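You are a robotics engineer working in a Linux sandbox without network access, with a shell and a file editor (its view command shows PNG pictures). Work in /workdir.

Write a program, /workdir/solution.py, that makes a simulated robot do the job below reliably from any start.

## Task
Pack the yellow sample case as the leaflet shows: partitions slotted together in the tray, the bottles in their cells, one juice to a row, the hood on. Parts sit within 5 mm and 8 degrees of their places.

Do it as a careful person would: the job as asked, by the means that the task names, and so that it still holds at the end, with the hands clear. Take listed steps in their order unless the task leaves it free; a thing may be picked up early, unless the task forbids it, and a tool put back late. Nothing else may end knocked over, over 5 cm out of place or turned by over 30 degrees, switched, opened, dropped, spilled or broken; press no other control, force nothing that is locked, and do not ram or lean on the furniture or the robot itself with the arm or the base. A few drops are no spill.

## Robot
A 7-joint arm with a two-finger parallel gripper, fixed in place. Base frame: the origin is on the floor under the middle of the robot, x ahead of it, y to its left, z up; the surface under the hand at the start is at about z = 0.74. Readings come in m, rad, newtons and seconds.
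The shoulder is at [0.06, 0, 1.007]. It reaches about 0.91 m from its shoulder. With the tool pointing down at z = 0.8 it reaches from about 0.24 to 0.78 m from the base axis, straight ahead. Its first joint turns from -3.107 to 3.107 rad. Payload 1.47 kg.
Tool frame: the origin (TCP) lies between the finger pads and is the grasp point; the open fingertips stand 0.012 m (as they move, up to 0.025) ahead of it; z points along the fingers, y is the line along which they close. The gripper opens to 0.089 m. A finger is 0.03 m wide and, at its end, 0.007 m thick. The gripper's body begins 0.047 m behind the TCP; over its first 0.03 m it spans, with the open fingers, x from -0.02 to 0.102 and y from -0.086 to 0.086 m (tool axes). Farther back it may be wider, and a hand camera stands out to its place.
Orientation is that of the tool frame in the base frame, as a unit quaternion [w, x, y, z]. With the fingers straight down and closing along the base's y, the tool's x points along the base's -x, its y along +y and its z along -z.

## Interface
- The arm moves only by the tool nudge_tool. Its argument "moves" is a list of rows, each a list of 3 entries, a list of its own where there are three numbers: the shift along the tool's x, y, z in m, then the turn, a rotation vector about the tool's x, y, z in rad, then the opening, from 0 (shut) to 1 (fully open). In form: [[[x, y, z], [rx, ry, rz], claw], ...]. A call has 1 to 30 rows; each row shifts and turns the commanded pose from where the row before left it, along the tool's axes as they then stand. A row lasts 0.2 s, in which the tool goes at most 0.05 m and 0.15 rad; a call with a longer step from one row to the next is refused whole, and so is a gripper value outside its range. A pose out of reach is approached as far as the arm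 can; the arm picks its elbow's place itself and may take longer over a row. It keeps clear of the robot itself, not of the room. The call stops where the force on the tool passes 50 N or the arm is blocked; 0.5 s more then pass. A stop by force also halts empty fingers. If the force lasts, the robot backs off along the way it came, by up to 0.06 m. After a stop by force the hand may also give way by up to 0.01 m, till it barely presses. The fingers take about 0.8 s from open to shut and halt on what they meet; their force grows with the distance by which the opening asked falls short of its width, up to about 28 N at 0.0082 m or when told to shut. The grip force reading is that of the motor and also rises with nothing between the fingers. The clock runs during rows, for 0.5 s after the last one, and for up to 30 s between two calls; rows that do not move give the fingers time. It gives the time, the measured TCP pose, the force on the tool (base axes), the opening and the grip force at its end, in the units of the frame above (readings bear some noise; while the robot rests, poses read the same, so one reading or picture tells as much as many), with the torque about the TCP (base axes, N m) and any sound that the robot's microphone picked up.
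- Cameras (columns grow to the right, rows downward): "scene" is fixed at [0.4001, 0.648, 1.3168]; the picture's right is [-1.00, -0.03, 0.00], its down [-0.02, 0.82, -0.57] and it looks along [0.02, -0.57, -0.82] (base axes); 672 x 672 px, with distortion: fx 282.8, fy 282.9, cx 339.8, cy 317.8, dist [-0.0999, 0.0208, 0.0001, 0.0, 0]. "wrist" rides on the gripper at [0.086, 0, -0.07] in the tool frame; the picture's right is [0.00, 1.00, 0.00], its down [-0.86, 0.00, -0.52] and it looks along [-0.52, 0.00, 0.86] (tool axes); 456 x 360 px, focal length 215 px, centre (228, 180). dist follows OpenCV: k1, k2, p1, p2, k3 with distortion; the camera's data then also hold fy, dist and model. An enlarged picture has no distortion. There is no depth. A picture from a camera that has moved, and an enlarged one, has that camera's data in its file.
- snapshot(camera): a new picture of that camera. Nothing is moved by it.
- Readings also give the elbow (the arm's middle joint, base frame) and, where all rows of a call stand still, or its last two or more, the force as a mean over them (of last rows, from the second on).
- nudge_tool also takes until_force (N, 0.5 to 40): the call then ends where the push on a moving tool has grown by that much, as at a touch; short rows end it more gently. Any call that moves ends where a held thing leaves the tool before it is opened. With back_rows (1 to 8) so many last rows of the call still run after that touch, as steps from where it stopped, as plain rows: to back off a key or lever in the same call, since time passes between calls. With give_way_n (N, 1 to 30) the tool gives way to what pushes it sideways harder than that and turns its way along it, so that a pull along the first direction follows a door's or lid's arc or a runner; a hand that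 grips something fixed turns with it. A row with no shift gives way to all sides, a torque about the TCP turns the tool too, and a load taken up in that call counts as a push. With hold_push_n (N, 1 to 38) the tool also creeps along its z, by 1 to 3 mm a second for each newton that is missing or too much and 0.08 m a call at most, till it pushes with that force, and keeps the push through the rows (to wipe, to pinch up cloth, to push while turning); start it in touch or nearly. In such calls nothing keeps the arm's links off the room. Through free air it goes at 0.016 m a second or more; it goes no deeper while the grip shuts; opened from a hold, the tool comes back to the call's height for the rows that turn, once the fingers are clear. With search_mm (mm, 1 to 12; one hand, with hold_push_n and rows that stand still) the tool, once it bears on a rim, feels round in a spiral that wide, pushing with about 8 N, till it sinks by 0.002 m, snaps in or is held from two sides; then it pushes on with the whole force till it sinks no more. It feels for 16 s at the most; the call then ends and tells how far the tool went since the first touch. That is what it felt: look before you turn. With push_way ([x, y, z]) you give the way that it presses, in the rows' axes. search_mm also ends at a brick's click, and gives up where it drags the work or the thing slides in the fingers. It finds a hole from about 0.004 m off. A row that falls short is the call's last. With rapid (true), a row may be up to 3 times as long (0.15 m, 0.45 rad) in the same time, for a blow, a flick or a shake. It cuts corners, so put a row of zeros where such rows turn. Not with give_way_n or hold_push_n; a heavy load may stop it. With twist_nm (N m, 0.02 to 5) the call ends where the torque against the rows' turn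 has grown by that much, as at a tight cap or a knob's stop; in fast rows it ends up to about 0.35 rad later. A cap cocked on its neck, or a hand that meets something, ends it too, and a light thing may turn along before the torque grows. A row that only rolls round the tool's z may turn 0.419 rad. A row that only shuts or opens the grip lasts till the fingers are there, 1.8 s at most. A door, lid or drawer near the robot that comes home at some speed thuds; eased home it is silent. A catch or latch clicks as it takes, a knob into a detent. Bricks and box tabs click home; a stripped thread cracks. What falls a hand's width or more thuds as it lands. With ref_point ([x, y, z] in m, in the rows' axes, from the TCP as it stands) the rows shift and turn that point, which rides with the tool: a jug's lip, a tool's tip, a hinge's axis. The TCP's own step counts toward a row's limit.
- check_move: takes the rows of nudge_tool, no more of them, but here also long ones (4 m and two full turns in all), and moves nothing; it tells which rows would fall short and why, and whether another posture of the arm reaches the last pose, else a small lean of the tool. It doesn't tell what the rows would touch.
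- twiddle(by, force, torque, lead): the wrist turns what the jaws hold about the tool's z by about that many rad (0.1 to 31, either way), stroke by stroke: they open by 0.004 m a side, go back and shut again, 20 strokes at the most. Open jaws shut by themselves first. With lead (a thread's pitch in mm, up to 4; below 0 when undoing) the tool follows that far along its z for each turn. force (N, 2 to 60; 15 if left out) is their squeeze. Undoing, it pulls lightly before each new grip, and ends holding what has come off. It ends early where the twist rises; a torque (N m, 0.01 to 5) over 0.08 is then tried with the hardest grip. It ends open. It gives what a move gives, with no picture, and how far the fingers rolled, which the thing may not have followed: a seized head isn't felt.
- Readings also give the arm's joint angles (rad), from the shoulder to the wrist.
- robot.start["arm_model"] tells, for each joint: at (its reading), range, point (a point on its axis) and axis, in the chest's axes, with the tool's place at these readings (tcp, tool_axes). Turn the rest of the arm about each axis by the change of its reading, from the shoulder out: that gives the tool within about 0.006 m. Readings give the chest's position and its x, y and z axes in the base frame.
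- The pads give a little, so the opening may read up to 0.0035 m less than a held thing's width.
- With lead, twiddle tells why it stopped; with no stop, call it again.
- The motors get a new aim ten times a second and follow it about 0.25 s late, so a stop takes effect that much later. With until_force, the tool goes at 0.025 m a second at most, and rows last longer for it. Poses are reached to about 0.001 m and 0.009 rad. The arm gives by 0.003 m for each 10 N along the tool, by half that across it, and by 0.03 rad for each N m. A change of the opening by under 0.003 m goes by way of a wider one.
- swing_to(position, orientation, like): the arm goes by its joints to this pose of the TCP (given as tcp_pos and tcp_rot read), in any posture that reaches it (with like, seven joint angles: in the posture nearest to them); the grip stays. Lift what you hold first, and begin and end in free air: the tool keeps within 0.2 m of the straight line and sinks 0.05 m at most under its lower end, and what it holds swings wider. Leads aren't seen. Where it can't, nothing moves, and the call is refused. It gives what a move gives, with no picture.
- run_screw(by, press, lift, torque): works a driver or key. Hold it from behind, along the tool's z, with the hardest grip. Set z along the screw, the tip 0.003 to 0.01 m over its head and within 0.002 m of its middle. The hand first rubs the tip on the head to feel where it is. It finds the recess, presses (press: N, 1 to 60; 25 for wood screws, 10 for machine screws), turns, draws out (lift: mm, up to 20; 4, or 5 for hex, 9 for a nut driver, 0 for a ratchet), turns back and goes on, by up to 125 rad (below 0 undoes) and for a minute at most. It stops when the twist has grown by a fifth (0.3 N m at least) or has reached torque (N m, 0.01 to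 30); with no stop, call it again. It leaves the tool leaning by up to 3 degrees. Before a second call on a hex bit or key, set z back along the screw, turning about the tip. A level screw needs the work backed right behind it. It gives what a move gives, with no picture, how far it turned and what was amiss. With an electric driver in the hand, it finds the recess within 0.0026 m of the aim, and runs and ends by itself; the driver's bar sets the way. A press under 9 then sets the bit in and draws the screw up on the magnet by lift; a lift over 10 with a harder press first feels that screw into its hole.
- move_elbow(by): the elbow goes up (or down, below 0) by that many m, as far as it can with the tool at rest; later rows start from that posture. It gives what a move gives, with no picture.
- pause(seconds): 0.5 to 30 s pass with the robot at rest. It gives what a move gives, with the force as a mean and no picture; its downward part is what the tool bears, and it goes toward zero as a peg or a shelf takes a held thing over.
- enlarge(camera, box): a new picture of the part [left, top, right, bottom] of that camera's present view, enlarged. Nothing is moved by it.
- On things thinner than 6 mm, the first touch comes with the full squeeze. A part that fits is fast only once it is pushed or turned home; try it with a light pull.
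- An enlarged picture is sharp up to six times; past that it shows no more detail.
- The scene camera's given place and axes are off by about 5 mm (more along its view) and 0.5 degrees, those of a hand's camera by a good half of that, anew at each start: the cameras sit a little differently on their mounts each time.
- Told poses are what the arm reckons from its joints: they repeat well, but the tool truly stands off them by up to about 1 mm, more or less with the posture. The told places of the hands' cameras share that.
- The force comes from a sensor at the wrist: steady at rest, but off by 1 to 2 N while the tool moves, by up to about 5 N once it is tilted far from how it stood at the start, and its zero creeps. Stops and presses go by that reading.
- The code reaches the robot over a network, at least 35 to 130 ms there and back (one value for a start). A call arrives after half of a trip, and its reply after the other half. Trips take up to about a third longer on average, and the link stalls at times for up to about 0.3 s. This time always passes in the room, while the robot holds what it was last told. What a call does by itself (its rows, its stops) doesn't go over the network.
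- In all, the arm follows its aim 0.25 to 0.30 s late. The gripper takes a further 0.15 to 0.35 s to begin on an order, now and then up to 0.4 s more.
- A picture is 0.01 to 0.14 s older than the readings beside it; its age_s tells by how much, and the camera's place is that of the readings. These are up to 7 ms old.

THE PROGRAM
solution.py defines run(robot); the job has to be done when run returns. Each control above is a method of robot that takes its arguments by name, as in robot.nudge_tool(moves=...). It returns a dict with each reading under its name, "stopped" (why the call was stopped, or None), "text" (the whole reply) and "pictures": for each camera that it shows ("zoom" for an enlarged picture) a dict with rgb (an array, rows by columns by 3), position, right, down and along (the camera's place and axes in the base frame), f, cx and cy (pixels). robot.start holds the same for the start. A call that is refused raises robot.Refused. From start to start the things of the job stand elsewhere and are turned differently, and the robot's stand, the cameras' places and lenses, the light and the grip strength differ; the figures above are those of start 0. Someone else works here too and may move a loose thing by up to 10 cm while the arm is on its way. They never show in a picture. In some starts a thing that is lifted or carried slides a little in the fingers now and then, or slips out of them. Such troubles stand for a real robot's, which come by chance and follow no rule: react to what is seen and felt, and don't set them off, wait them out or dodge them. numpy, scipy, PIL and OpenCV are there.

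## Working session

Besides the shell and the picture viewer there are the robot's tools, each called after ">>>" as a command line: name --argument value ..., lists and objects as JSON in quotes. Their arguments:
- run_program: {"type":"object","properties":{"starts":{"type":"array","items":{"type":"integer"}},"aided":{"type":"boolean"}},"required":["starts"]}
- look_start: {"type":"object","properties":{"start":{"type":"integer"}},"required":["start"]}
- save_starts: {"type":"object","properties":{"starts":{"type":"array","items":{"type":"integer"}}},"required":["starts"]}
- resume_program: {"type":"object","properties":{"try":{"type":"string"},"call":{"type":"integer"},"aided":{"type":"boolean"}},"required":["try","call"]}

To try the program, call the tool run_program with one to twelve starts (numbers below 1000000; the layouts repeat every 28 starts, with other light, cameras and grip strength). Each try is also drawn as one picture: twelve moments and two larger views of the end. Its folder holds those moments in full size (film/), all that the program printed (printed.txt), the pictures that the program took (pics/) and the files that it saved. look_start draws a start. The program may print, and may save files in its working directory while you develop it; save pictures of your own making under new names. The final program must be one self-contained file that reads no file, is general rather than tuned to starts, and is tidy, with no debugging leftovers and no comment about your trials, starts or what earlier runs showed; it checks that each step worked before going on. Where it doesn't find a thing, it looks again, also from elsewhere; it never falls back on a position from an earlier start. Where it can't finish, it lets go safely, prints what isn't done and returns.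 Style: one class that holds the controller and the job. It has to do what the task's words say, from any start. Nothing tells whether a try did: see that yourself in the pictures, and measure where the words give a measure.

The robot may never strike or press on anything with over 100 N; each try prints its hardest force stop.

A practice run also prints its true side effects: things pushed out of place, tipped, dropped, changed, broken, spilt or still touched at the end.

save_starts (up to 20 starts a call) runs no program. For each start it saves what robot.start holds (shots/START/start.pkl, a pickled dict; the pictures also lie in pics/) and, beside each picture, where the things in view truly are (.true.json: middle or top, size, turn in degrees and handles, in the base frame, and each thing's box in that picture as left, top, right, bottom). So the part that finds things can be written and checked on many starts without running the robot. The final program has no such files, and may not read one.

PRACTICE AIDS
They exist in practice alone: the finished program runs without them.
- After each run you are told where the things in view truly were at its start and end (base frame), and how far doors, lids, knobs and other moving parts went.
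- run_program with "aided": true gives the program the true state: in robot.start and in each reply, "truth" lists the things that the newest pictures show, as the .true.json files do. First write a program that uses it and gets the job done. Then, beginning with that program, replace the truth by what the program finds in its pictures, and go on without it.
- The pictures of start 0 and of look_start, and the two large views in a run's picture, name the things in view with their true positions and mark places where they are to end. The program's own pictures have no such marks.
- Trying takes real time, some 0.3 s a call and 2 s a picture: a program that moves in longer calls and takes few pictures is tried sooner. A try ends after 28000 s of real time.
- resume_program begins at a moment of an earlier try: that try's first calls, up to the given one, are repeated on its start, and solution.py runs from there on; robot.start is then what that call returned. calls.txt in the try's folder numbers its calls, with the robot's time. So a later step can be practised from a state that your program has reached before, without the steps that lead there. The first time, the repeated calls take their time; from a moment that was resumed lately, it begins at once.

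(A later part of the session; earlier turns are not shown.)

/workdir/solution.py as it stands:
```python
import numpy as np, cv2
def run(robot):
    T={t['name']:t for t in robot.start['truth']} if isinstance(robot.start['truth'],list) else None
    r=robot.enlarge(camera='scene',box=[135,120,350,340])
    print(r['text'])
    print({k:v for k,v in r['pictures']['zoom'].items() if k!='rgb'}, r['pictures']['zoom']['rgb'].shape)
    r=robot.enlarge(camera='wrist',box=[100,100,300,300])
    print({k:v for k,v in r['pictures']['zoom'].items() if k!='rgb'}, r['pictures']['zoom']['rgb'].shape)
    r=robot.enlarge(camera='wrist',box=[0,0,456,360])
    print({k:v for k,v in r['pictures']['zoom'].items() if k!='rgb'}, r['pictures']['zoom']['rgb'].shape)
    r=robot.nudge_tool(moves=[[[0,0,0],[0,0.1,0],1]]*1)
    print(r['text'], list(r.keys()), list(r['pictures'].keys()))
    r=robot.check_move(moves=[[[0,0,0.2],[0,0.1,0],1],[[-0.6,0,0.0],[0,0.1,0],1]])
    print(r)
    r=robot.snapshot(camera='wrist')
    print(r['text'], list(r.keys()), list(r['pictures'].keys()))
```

View /workdir/runs/005_start3/pics/001_zoom.png

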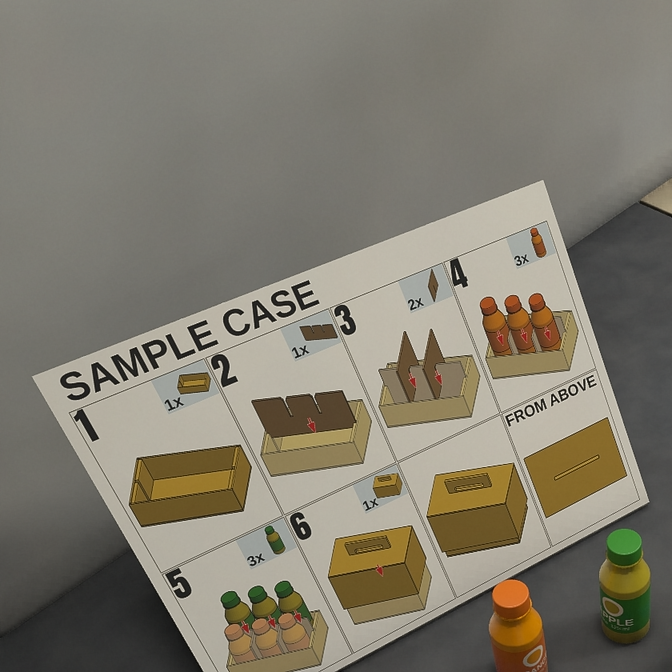

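View /workdir/runs/005_start3/film.png

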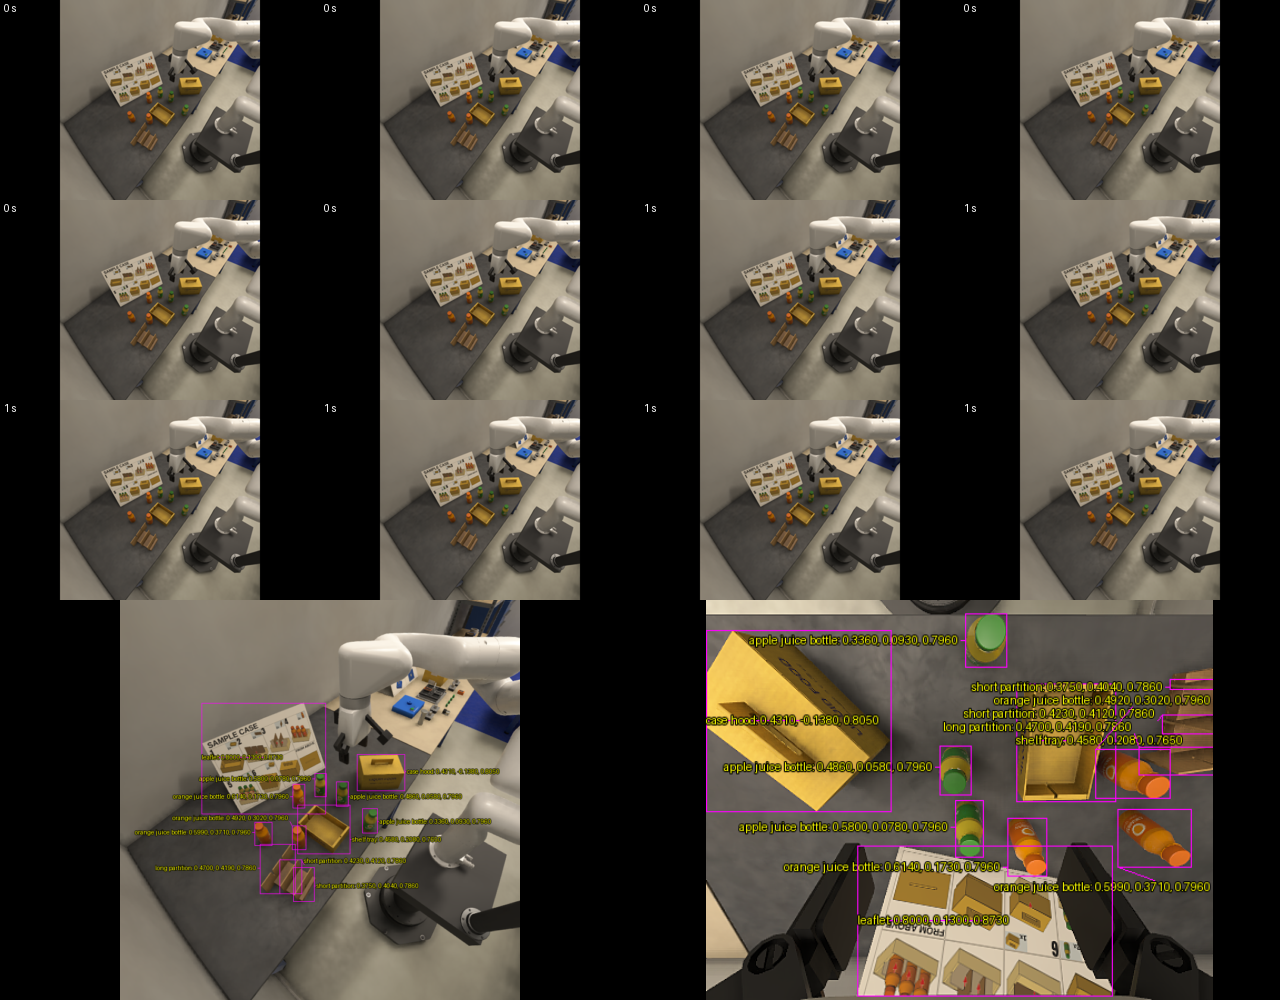

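```bash
mkdir -p /workdir/dev; cd /workdir; cat > dev/base.py <<'E'
import numpy as np, cv2, pickle, time
from scipy.spatial.transform import Rotation as Rot
def quat_R(q): return Rot.from_quat([q[1],q[2],q[3],q[0]]).as_matrix()
def down(yaw, lean=0.0):
    """tool pointing down; yaw = direction in which the camera looks (tool -x)."""
    R=Rot.from_euler('z',yaw).as_matrix()@np.diag([-1.,1,-1])
    return R@Rot.from_rotvec([0,lean,0]).as_matrix()
class Arm:
    def __init__(s,robot):
        s.r=robot; s.take(robot.start); s.claw=1.0; s.pics=[]
        s.cp,s.cR=s.p.copy(),s.R.copy()
    def take(s,r):
        s.last=r; s.p=np.array(r['tcp_pos']); s.R=quat_R(r['tcp_rot']); s.q=np.array(r['joint angles'])
    def rows(s,p,R,claw=None,step=0.04,turn=0.12,p0=None,R0=None):
        p0=s.cp if p0 is None else p0; R0=s.cR if R0 is None else R0
        rv=Rot.from_matrix(R0.T@R).as_rotvec(); d=np.array(p)-p0
        n=max(1,int(np.ceil(max(np.linalg.norm(d)/step,np.linalg.norm(rv)/turn))))
        out=[];Rc=R0
        for i in range(n):
            out.append([(Rc.T@d/n).tolist(),(rv/n).tolist(),s.claw if claw is None else claw]); Rc=Rc@Rot.from_rotvec(rv/n).as_matrix()
        return out
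    def go(s,p,R=None,claw=None,step=0.04,turn=0.12,**kw):
        R=s.cR if R is None else R
        if claw is not None: s.claw=claw
        rows=s.rows(p,R,None,step,turn)
        for i in range(0,len(rows),30):
            r=s.r.nudge_tool(moves=rows[i:i+30],**kw); s.take(r)
            if r['stopped']: break
        s.cp,s.cR=np.array(p,float),R
        print('go',np.round(p,4),'err mm',np.round((s.p-p)*1e3,1),'mrad',np.round(Rot.from_matrix(s.R@R.T).as_rotvec()*1e3,1),'F',r['ft_force'],'w',r['grip_width'],r['grip_force'],'t',r['time'],'q',r['joint angles'],r['stopped'] or '')
        if r['stopped']: s.cp,s.cR=s.p.copy(),s.R.copy(); print(r['text'])
        return r
    def grip(s,claw):
        s.claw=claw
        r=s.r.nudge_tool(moves=[[[0,0,0],[0,0,0],claw]]); s.take(r)
        print('grip',claw,r['grip_width'],r['grip_force'],r['ft_force'],r['time'],r['tcp_pos'])
        return r
    def snap(s,cam='wrist',box=None,tag=''):
        r=s.r.snapshot(camera=cam) if box is None else s.r.enlarge(camera=cam,box=[float(b) for b in box])
        p=list(r['pictures'].values())[0]; p['tcp']=s.p.copy(); p['R']=s.R.copy(); p['tag']=tag; p['truth']=r.get('truth'); p['cam']=cam; p['w']=s.last['grip_width']
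        s.pics.append(p); return p
    def save(s): pickle.dump(s.pics,open('pics.pkl','wb'))
def proj(p,X):
    d=np.asarray(X,float)-p['position']
    x,y,z=d@p['right'],d@p['down'],d@p['along']; x=x/z;y=y/z
    if 'dist' in p:
        k=p['dist'];r2=x*x+y*y;g=1+k[0]*r2+k[1]*r2*r2; x=x*g;y=y*g
    return np.stack([p['cx']+p['f']*x,p['cy']+p.get('fy',p['f'])*y],-1)
E
cat > dev/e1.py <<'E'
def run(robot):
    a=Arm(robot); T={t['name']:t for t in robot.start['truth']}
    sc=robot.start['pictures']['scene']
    for n in ['shelf tray','long partition','case hood','orange juice bottle']:
        u,v=proj(sc,T[n]['centre']); a.snap('scene',[u-56,v-56,u+56,v+56],n)
    for bx in ([150,175,262,287],[215,150,327,262],[185,230,297,342],[235,205,347,317]): a.snap('scene',bx,'leaf')
    def view(c,yaw,dist,lean,tag,boxes=([114,90,342,270],)):
        R=down(yaw,lean); al=R@np.array([-0.52,0,0.854]); cam=np.array(c)-al*dist; p=cam-R@np.array([0.086,0,-0.07])
        a.go([a.cp[0],a.cp[1],max(a.cp[2],p[2],0.95)]); a.go([p[0],p[1],a.cp[2]],R); a.go(p,R)
        a.snap('wrist',None,tag)
        for b in boxes: a.snap('wrist',b,tag)
    c=T['shelf tray']['centre']
    view(c,0,0.25,0.0,'tray')
    view(c,0,0.22,0.54,'tray')
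    view(c,np.pi/2,0.25,0.0,'tray')
    c=[0.423,0.412,0.786]
    view(c,0.15,0.24,0,'part')
    view(c,0.15,0.26,-0.4,'part')
    view(c,0.15+np.pi/2,0.24,0,'part')
    view(c,0.15+np.pi/2,0.26,-0.4,'part')
    c=T['case hood']['centre']
    view(c,np.radians(42),0.28,0,'hood')
    view(c,np.radians(-48),0.28,0,'hood')
    view(c,np.radians(-48),0.28,-0.4,'hood')
    a.save()
E
cat dev/base.py dev/e1.py > solution.py
```

```text
(no output)
```

>>> run_program --starts '[3]' --aided true

```text
start 3: the program ran to its end; ended at 44 s after 58 calls; force stops 0; side effects: none; picture: runs/006_start3/film.png
truly, at the start (base frame, m): shelf tray middle [0.458, 0.208, 0.765], turned -179.0 degrees; long partition middle [0.47, 0.419, 0.786], turned -81.0 degrees; short partition middle [0.375, 0.404, 0.786], turned -81.0 degrees; short partition middle [0.423, 0.412, 0.786], turned -81.0 degrees; orange juice bottle middle [0.599, 0.371, 0.796], turned 64.0 degrees; orange juice bottle middle [0.614, 0.173, 0.796], turned -7.0 degrees; orange juice bottle middle [0.492, 0.302, 0.796], turned 94.0 degrees; apple juice bottle middle [0.58, 0.078, 0.796], turned -84.0 degrees; apple juice bottle middle [0.336, 0.093, 0.796], turned -54.0 degrees; apple juice bottle middle [0.486, 0.058, 0.796], turned -79.0 degrees; case hood middle [0.431, -0.138, 0.805], turned 42.0 degrees; leaflet middle [0.8, 0.13, 0.873], turned -105.0 degrees
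truly, at the end (base frame, m): shelf tray middle [0.458, 0.208, 0.765], turned -179.0 degrees; long partition middle [0.47, 0.419, 0.786], turned -81.0 degrees; short partition middle [0.375, 0.404, 0.786], turned -81.0 degrees; short partition middle [0.423, 0.412, 0.786], turned -81.0 degrees; orange juice bottle middle [0.599, 0.371, 0.796], turned 64.0 degrees; orange juice bottle middle [0.614, 0.173, 0.796], turned -7.0 degrees; orange juice bottle middle [0.492, 0.302, 0.796], turned 94.0 degrees; apple juice bottle middle [0.58, 0.078, 0.796], turned -84.0 degrees; apple juice bottle middle [0.336, 0.093, 0.796], turned -54.0 degrees; apple juice bottle middle [0.486, 0.058, 0.796], turned -79.0 degrees; case hood middle [0.431, -0.138, 0.805], turned 42.0 degrees
] 
go [0.4288 0.3736 0.95  ] err mm [52.5 -2.6 20.1] mrad [ -23.3   25.4 -372.5] F [0.0, -0.3, -0.2] w 0.0887 0.1 t 26.3 q [3.06, -1.536, -1.035, 1.487, -1.55, 2.129, -3.061] 
go [0.4288 0.3736 0.921 ] err mm [51.2 -3.6 20.7] mrad [ -21.8   24.  -369.7] F [-0.1, 0.2, 0.0] w 0.0887 0.0 t 27.1 q [3.025, -1.581, -1.075, 1.552, -1.564, 2.087, -3.053] 
go [0.4288 0.3736 0.95  ] err mm [53.2 -3.3 20.5] mrad [ -23.3   25.4 -372.5] F [0.3, 0.3, 0.3] w 0.0887 0.1 t 28.1 q [3.058, -1.536, -1.033, 1.485, -1.55, 2.129, -3.063] 
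go [0.4386 0.3087 0.95  ] err mm [28.2 -2.7 22. ] mrad [ -27.    25.7 -371.4] F [0.1, 1.0, -0.2] w 0.0887 0.2 t 29.6 q [2.545, -1.728, -1.031, 2.047, -1.471, 1.749, -3.051] 
go [0.4386 0.3087 0.9069] err mm [26.5 -3.1 22.5] mrad [ -27.1   26.2 -374.1] F [0.0, 1.2, -0.3] w 0.0887 0.1 t 30.6 q [2.487, -1.778, -1.127, 2.114, -1.529, 1.682, -3.061] 
go [0.4386 0.3087 0.9741] err mm [28.3 -1.8 22.6] mrad [ -25.6   25.  -374.4] F [0.0, 1.0, -0.1] w 0.0887 0.1 t 31.9 q [2.522, -1.602, -1.044, 2.005, -1.37, 1.686, -3.058] 
go [ 0.3867 -0.1779  0.9741] err mm [-146.4   51.2   36.6] mrad [ -21.4   22.  -371.2] F [0.2, 0.2, 0.0] w 0.0887 0.1 t 35.1 q [1.395, -1.847, -0.536, 2.445, -0.805, 2.433, -2.606] 
go [ 0.3867 -0.1779  0.9741] err mm [-145.9   51.5   36.7] mrad [ -24.    23.1 -370.8] F [0.0, 0.3, -0.2] w 0.0887 0.1 t 35.9 q [1.398, -1.843, -0.538, 2.443, -0.805, 2.433, -2.606] 
go [ 0.3867 -0.1779  0.9741] err mm [-145.9   51.5   36.7] mrad [ -24.    23.1 -370.8] F [-0.2, 0.1, 0.0] w 0.0887 0.0 t 36.8 q [1.398, -1.843, -0.538, 2.443, -0.805, 2.433, -2.606] 
go [ 0.3911 -0.0937  0.9741] err mm [-114.8   43.9   34.6] mrad [ -27.3   27.6 -374.8] F [0.3, 0.5, -0.1] w 0.0887 0.0 t 40.2 q [1.094, -1.374, -0.665, 2.534, -0.675, 1.894, -1.21] 
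go [ 0.3911 -0.0937  0.9741] err mm [-114.6   43.4   34.6] mrad [ -26.5   29.4 -373.2] F [0.1, 0.0, -0.1] w 0.0887 0.0 t 41.0 q [1.093, -1.377, -0.667, 2.534, -0.677, 1.895, -1.211] 
go [ 0.3911 -0.0937  0.9741] err mm [-114.6   43.5   34.6] mrad [ -26.5   29.4 -373.2] F [0.0, 0.1, -0.1] w 0.0887 0.1 t 41.9 q [1.093, -1.377, -0.667, 2.534, -0.677, 1.895, -1.211] 
go [ 0.3502 -0.0483  0.9741] err mm [-95.6  55.2  34.1] mrad [ -25.2   23.3 -373.8] F [-0.5, -0.6, -0.1] w 0.0887 0.0 t 43.3 q [1.176, -1.141, -0.356, 2.667, -0.637, 1.859, -0.97] 
go [ 0.3502 -0.0483  0.9376] err mm [-96.5  54.7  33.6] mrad [ -25.4   27.7 -374.5] F [0.1, -0.8, 0.2] w 0.0887 0.0 t 44.1 q [1.152, -1.169, -0.401, 2.773, -0.674, 1.784, -0.948]
```

```bash
cd /workdir; cut -c1-190 runs/006_start3/printed.txt | head -22; ls runs/006_start3; cat > dev/sheet.py <<'E'
import sys, cv2, numpy as np
def sheet(ims,out,cols=3,w=None,labels=None):
    H=max(i.shape[0] for i in ims);W=max(i.shape[1] for i in ims)
    if w: H=int(H*w/W);W=w
    t=[]
    for k,i in enumerate(ims):
        if i.ndim==2: i=np.dstack([i]*3)
        s=min(W/i.shape[1],H/i.shape[0]); i=cv2.resize(np.ascontiguousarray(i),None,fx=s,fy=s,interpolation=cv2.INTER_CUBIC if s>1 else cv2.INTER_AREA)
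        c=np.zeros((H,W,3),np.uint8); c[:i.shape[0],:i.shape[1]]=i[:H,:W]
        if labels: cv2.putText(c,str(labels[k]),(5,18),0,0.55,(255,0,255),2)
        t.append(c)
    while len(t)%cols: t.append(np.zeros_like(t[0]))
    cv2.imwrite(out,np.vstack([np.hstack(t[i:i+cols]) for i in range(0,len(t),cols)])[:,:,::-1])
E
python3 - <<'E'
import sys; sys.path.insert(0,'dev')
from sheet import *; import pickle
P=pickle.load(open('runs/006_start3/pics.pkl','rb'))
sheet([p['rgb'] for p in P[:4]],'pics/a.png',2)
sheet([p['rgb'] for p in P[4:8]],'pics/b.png',2)
sheet([p['rgb'] for p in P[9::2]],'pics/c.png',3,w=600)
E
```

```text
go [0.4584 0.0647 1.0398] err mm [0. 0. 0.] mrad [0. 0. 0.] F [0.0, 0.1, 0.0] w 0.0887 0.1 t 1.5 q [1.599, -0.738, -1.058, 2.053, -0.627, 1.522, -2.423] 
go [0.414  0.208  1.0398] err mm [-0.7  0.2  0.7] mrad [-2. -6.  2.] F [0.1, 0.1, 0.1] w 0.0887 0.1 t 2.9 q [1.805, -0.543, -1.016, 2.054, -0.466, 1.412, -2.204] 
go [0.414  0.208  0.9085] err mm [ 0.4 -0.5 -0.1] mrad [-2. -2.  2.] F [-0.1, 0.0, 0.0] w 0.0887 0.1 t 4.3 q [1.899, -0.473, -1.279, 2.327, -0.538, 1.028, -2.194] 
go [0.414 0.208 0.95 ] err mm [-0.1 -0.3  0.1] mrad [ 4. -6.  2.] F [-0.5, 0.3, 0.1] w 0.0887 0.1 t 5.4 q [1.829, -0.515, -1.159, 2.26, -0.518, 1.152, -2.194] 
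go [0.4942 0.208  0.95  ] err mm [ 0.5  0.4 -0.1] mrad [ 1.9  6.7 -0.5] F [-0.4, -0.2, 0.5] w 0.0887 0.1 t 7.0 q [2.74, -0.808, -1.991, 1.407, -0.361, 1.791, -2.381] 
go [0.4942 0.208  0.8807] err mm [-0.3  0.6  0.1] mrad [-0.9  2.9  4.4] F [0.0, 0.1, 0.8] w 0.0887 0.1 t 8.0 q [2.733, -0.866, -2.046, 1.527, -0.414, 1.637, -2.388] 
go [0.4942 0.208  0.95  ] err mm [-0.   0.4  1. ] mrad [ 0.5 -1.5  1.9] F [-0.1, -0.1, 0.4] w 0.0887 0.0 t 9.2 q [2.738, -0.792, -2.0, 1.417, -0.353, 1.782, -2.388] 
go [0.458 0.164 0.95 ] err mm [6.  7.5 0.1] mrad [ -69.5   72.3 -256.7] F [-0.2, 0.1, 0.2] w 0.0887 0.1 t 12.6 q [2.693, -1.895, -0.771, 1.937, -1.55, 2.494, -3.061] 
go [0.458  0.164  0.9085] err mm [ 5.   6.9 34.4] mrad [ -72.3   72.3 -256.7] F [0.1, -0.2, 0.0] w 0.0887 0.0 t 13.4 q [2.681, -1.911, -0.785, 1.955, -1.559, 2.485, -3.065] 
go [0.458 0.164 0.95 ] err mm [ 8.3  9.2 33.6] mrad [ -73.8   73.8 -258.3] F [-0.1, 0.1, -0.1] w 0.0887 0.0 t 14.6 q [2.642, -1.721, -0.833, 1.857, -1.415, 2.398, -3.063] 
go [0.3846 0.4062 0.95  ] err mm [74.7 -2.8 20.8] mrad [ -64.5   83.5 -135.9] F [-0.1, -0.2, -0.1] w 0.0887 0.1 t 17.7 q [3.061, -1.042, -1.58, 1.388, -0.977, 1.733, -1.819] 
go [0.3846 0.4062 0.921 ] err mm [71.  -4.4 20.7] mrad [ -64.3   81.5 -133.9] F [-0.2, 0.2, 0.2] w 0.0887 0.1 t 18.5 q [3.028, -1.072, -1.593, 1.468, -1.0, 1.676, -1.796] 
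go [0.3846 0.4062 0.95  ] err mm [74.3 -3.  20.7] mrad [ -62.3   81.6 -135.9] F [-0.1, -0.3, 0.2] w 0.0887 0.1 t 19.4 q [3.058, -1.038, -1.581, 1.393, -0.974, 1.728, -1.819] 
go [0.3197 0.3964 0.95  ] err mm [72.7  6.1 25.8] mrad [ -64.2   78.  -135.1] F [-0.2, 0.0, -0.3] w 0.0887 0.0 t 20.9 q [2.861, -0.848, -1.438, 1.901, -1.161, 1.522, -1.517] 
go [0.3197 0.3964 0.9069] err mm [70.1  3.3 25.6] mrad [ -63.9   80.  -137.1] F [0.1, 0.1, -0.3] w 0.0887 0.1 t 21.9 q [2.861, -0.89, -1.496, 1.979, -1.223, 1.459, -1.461] 
go [0.3197 0.3964 0.95  ] err mm [73.   6.3 26.3] mrad [ -63.9   80.  -137.1] F [0.3, 0.4, -0.1] w 0.0887 0.0 t 23.1 q [2.861, -0.846, -1.438, 1.899, -1.157, 1.52, -1.52] 
go [0.4288 0.3736 0.95  ] err mm [52.5 -2.6 20.1] mrad [ -23.3   25.4 -372.5] F [0.0, -0.3, -0.2] w 0.0887 0.1 t 26.3 q [3.06, -1.536, -1.035, 1.487, -1.55, 2.129, -3.061] 
go [0.4288 0.3736 0.921 ] err mm [51.2 -3.6 20.7] mrad [ -21.8   24.  -369.7] F [-0.1, 0.2, 0.0] w 0.0887 0.0 t 27.1 q [3.025, -1.581, -1.075, 1.552, -1.564, 2.087, -3.053] 
go [0.4288 0.3736 0.95  ] err mm [53.2 -3.3 20.5] mrad [ -23.3   25.4 -372.5] F [0.3, 0.3, 0.3] w 0.0887 0.1 t 28.1 q [3.058, -1.536, -1.033, 1.485, -1.55, 2.129, -3.063] 
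go [0.4386 0.3087 0.95  ] err mm [28.2 -2.7 22. ] mrad [ -27.    25.7 -371.4] F [0.1, 1.0, -0.2] w 0.0887 0.2 t 29.6 q [2.545, -1.728, -1.031, 2.047, -1.471, 1.749, -3.051] 
go [0.4386 0.3087 0.9069] err mm [26.5 -3.1 22.5] mrad [ -27.1   26.2 -374.1] F [0.0, 1.2, -0.3] w 0.0887 0.1 t 30.6 q [2.487, -1.778, -1.127, 2.114, -1.529, 1.682, -3.061] 
go [0.4386 0.3087 0.9741] err mm [28.3 -1.8 22.6] mrad [ -25.6   25.  -374.4] F [0.0, 1.0, -0.1] w 0.0887 0.1 t 31.9 q [2.522, -1.602, -1.044, 2.005, -1.37, 1.686, -3.058] 
calls.txt
film
film.png
pics
pics.pkl
printed.txt
solution.py
```

View /workdir/pics/a.png

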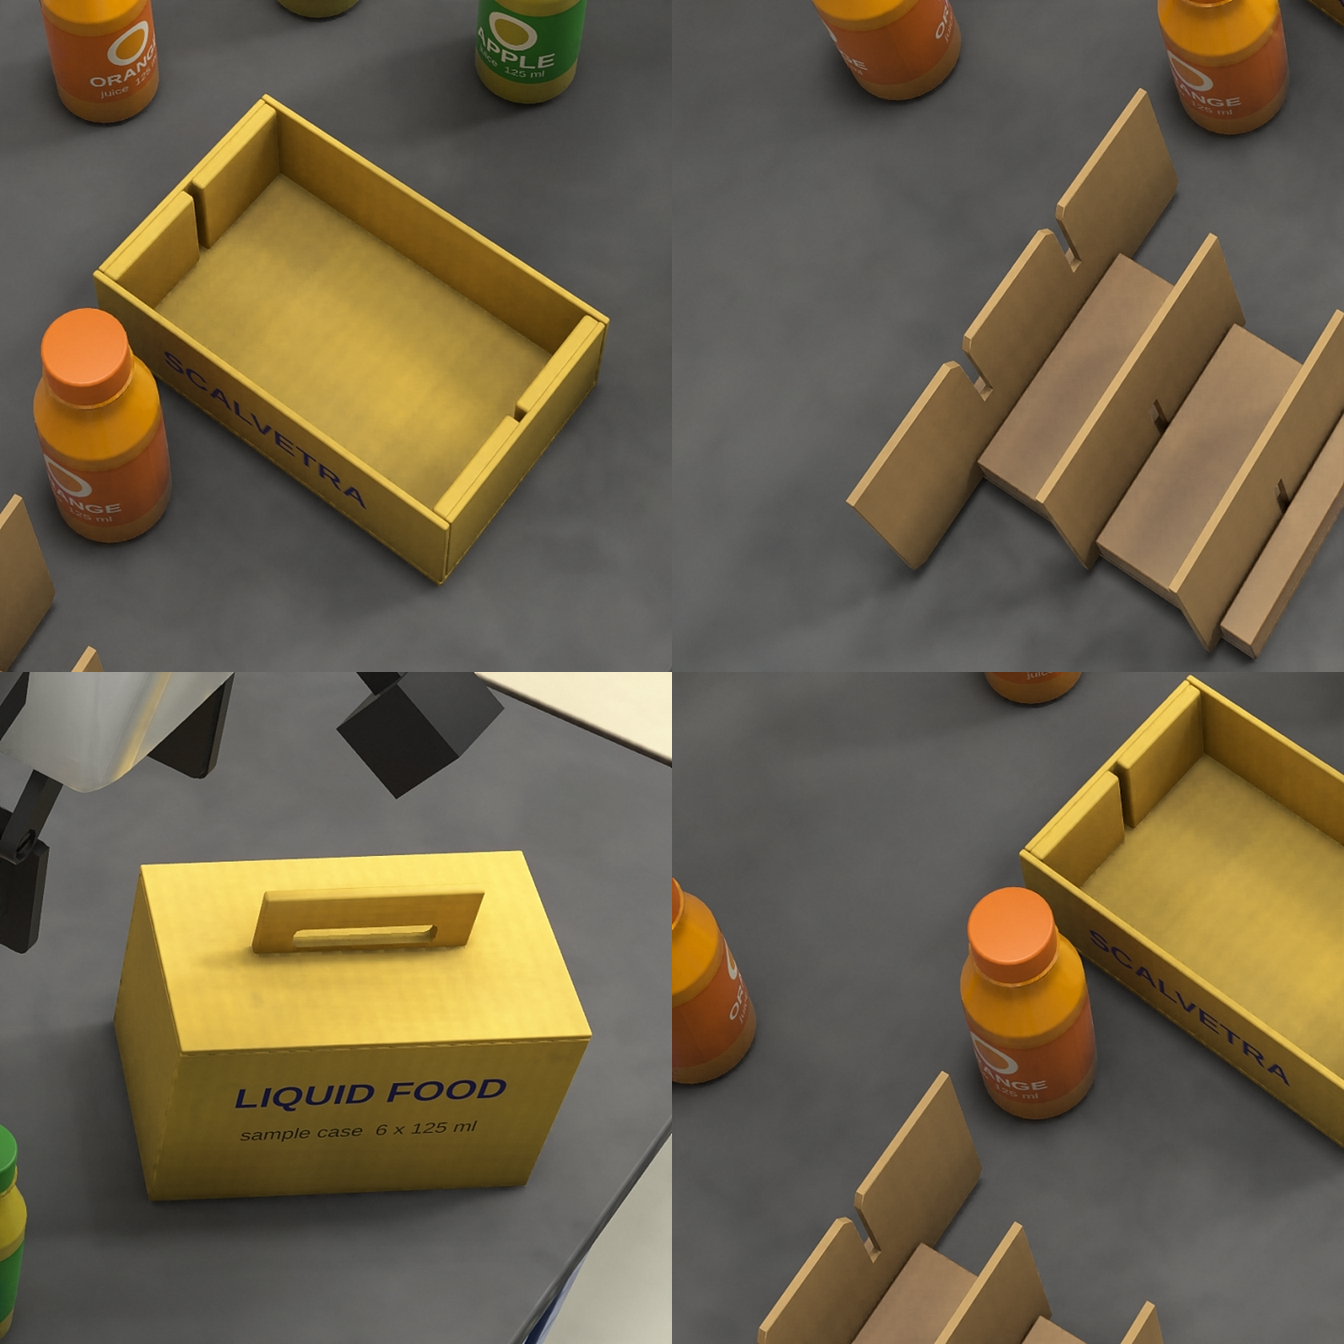

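View /workdir/pics/b.png

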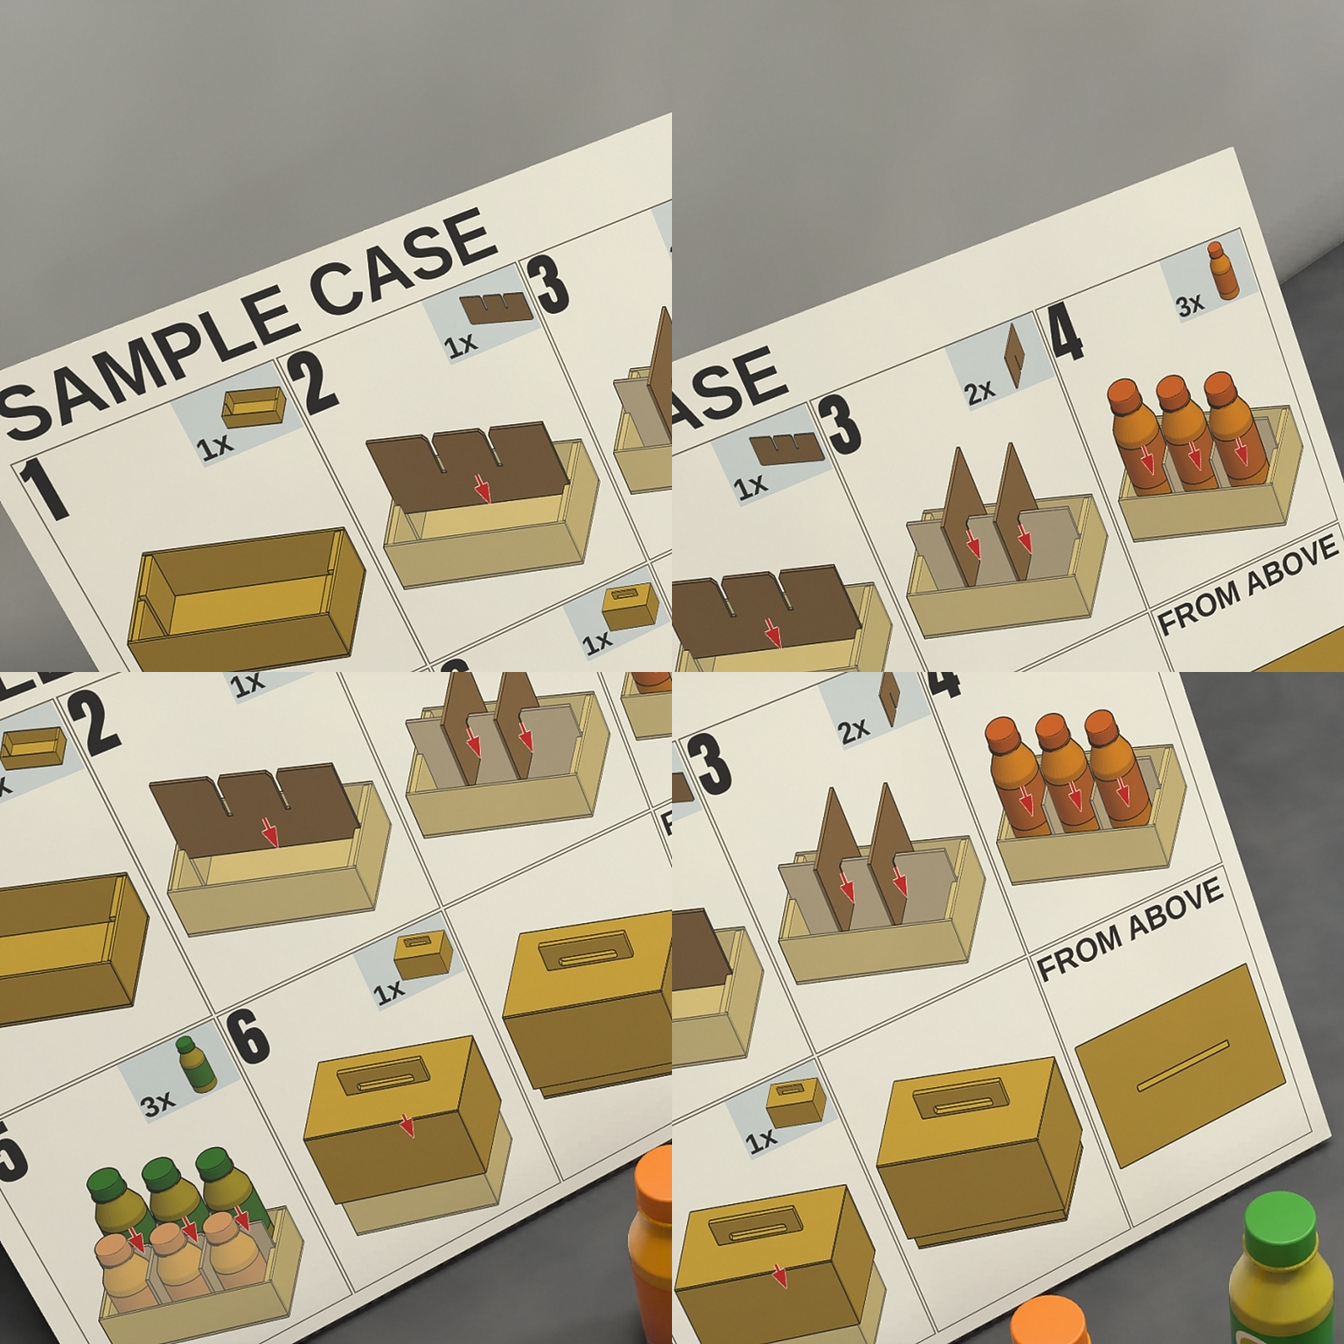

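View /workdir/pics/c.png

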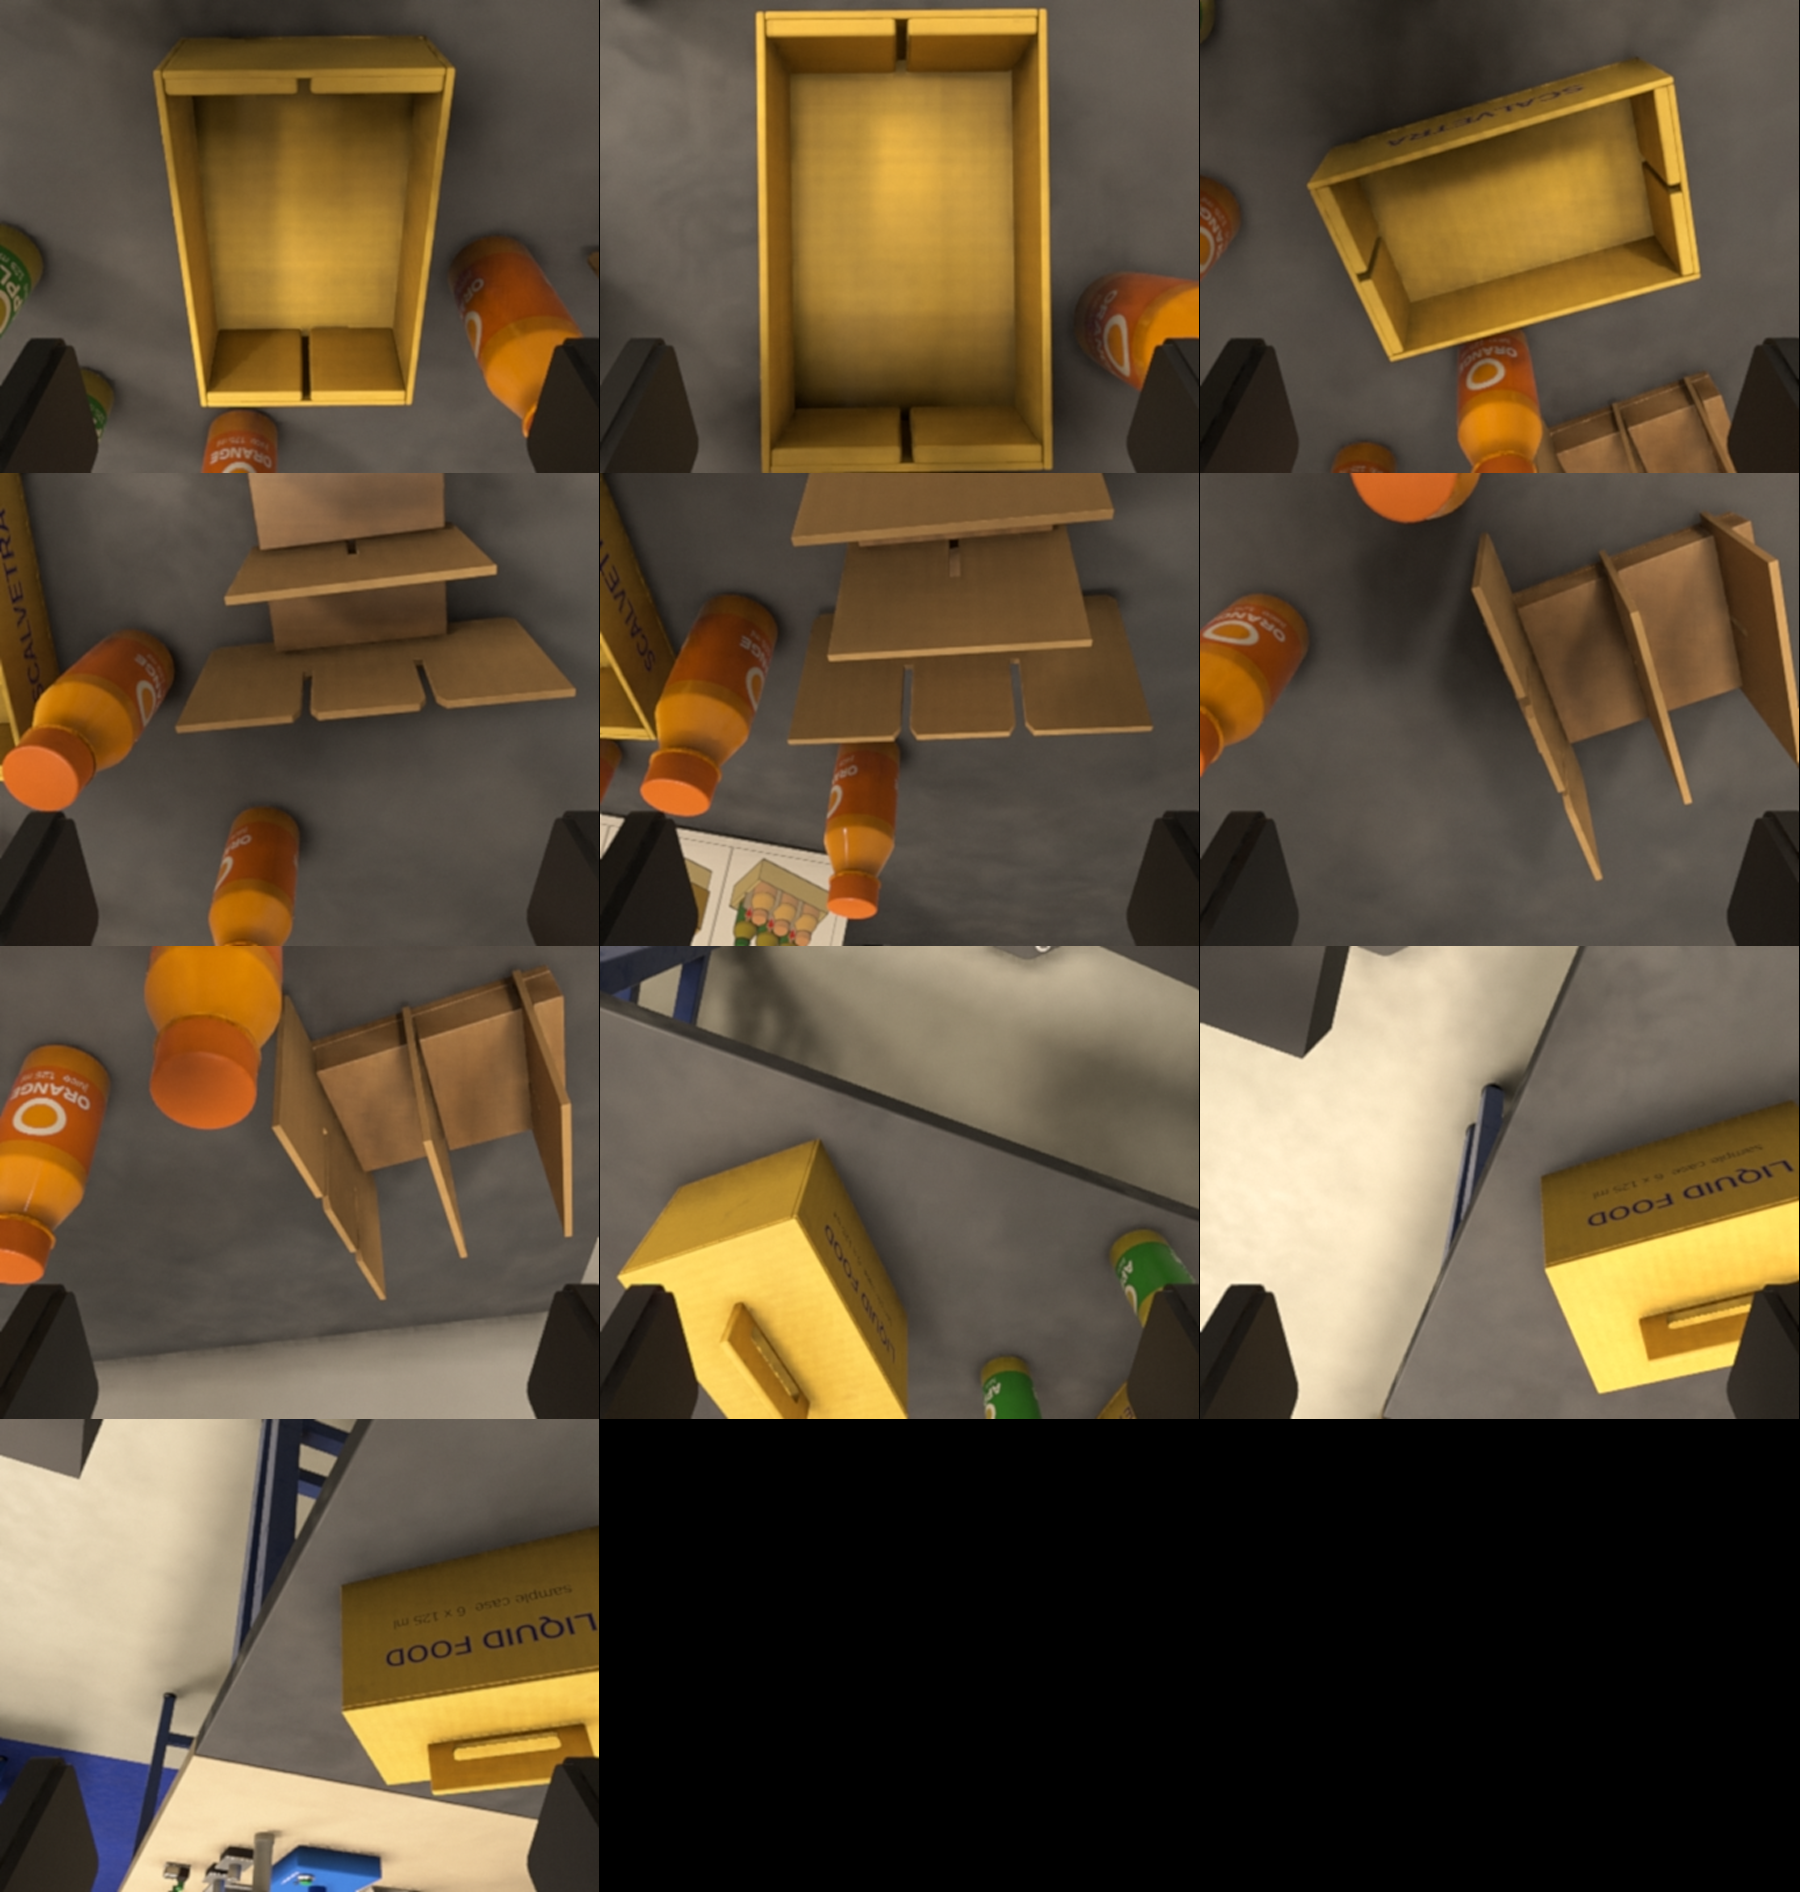

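```bash
cd /workdir; python3 - <<'E'
import pickle
for s in range(0,28,2):
    d=pickle.load(open(f'shots/{s}/start.pkl','rb')); print(s,d['joint angles'],d['elbow'])
E
cat > dev/e2.py <<'E'
def run(robot):
    a=Arm(robot)
    def sync(): a.cp,a.cR=a.p.copy(),a.R.copy()
    az=np.arctan2(a.p[1],a.p[0]-0.06)
    a.go(a.cp,down(az-np.pi/2))
    r=robot.move_elbow(by=0.2); a.take(r); print(r['text'])
    def pol(r,az,z): return np.array([0.06+r*np.cos(az),r*np.sin(az),z])
    sc=robot.start['pictures']['scene']['position']
    for z in (0.95,1.0,1.03,1.06,1.1,1.2):
        d=a.R.T@(np.array([sc[0],sc[1],z])-a.p)
        d0=a.R.T@np.array([0,0,z-a.p[2]])
        print(z,robot.check_move(moves=[[d0.tolist(),[0,0,0],1],[(d-d0).tolist(),[0,0,0],1]])['text'])
    a.go(pol(0.4,az,0.97),down(az-np.pi/2))
    for r_,az,rel in [(0.4,0.5,-90),(0.6,0.3,-90),(0.6,0.3,-30),(0.4,0.3,-12),(0.3,0.3,-90),(0.3,0.3,-180),(0.5,0.3,-270),(0.5,0.3,-330),(0.4,0.3,-270),(0.4,0.3,-180)]:
        a.go(pol(r_,az,0.97),down(az+np.radians(rel)))
    # look up at the scene camera
    p=np.array([0.45,0.05,1.05])
    d=sc-p; d/=np.linalg.norm(d); 
    y=np.cross([0,0,1],d); y/=np.linalg.norm(y)
    for sg in (1,-1):
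      y=y*sg
      dn=np.cross(d,y); Rc=np.stack([y,dn,d],1)
      C=np.array([[0,1,0],[-0.854,0,-0.52],[-0.52,0,0.854]]).T
      U,_,V=np.linalg.svd(Rc@C.T); R=U@V
      q=Rot.from_matrix(R).as_quat()
      try:
        r=robot.swing_to(position=p.tolist(),orientation=[q[3],q[0],q[1],q[2]]); a.take(r); print(r['text'])
        a.snap(); a.snap('wrist',[114,90,342,270]); a.snap('scene'); break
      except robot.Refused as e: print(e)
    a.save()
E
cat dev/base.py dev/e2.py > solution.py
```

```text
0 [1.546, -0.534, -0.941, 2.054, -0.429, 1.435, -2.4] [0.099, -0.1241, 1.2749]
2 [1.429, -0.274, -0.002, 1.95, 0.0, 1.468, -1.714] [0.0559, -0.028, 1.303]
4 [1.272, -0.501, -0.663, 2.161, -0.305, 1.396, -2.416] [0.0599, -0.1099, 1.2839]
6 [1.262, -0.384, -0.81, 2.103, -0.283, 1.318, -2.581] [0.073, -0.084, 1.2919]
8 [0.646, -0.068, 0.007, 1.82, 0.0, 1.389, -2.487] [0.0863, 0.0199, 1.303]
10 [1.492, -0.637, -1.204, 1.923, -0.593, 1.494, -2.723] [0.0961, -0.1632, 1.2541]
12 [0.702, -0.15, -0.119, 2.059, -0.019, 1.23, -2.55] [0.0699, -0.0001, 1.305]
14 [-0.74, -0.257, 0.293, 2.061, 0.075, 1.326, 2.667] [0.051, 0.029, 1.3029]
16 [1.672, -0.002, 0.012, 1.737, 0.0, 1.407, -1.457] [0.054, 0.0521, 1.3]
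18 [-1.679, -0.906, 1.133, 2.15, 0.798, 1.511, 2.327] [0.1309, 0.2098, 1.205]
20 [1.155, -0.616, -0.583, 2.1, -0.325, 1.576, -2.482] [0.0321, -0.134, 1.2708]
22 [1.51, -0.019, 0.014, 1.805, 0.0, 1.358, -1.618] [0.062, 0.0469, 1.301]
24 [1.107, -0.51, -0.461, 2.133, -0.22, 1.473, -2.423] [0.0349, -0.1011, 1.286]
26 [1.62, -0.553, -1.121, 1.948, -0.496, 1.471, -2.524] [0.114, -0.1319, 1.268]
```

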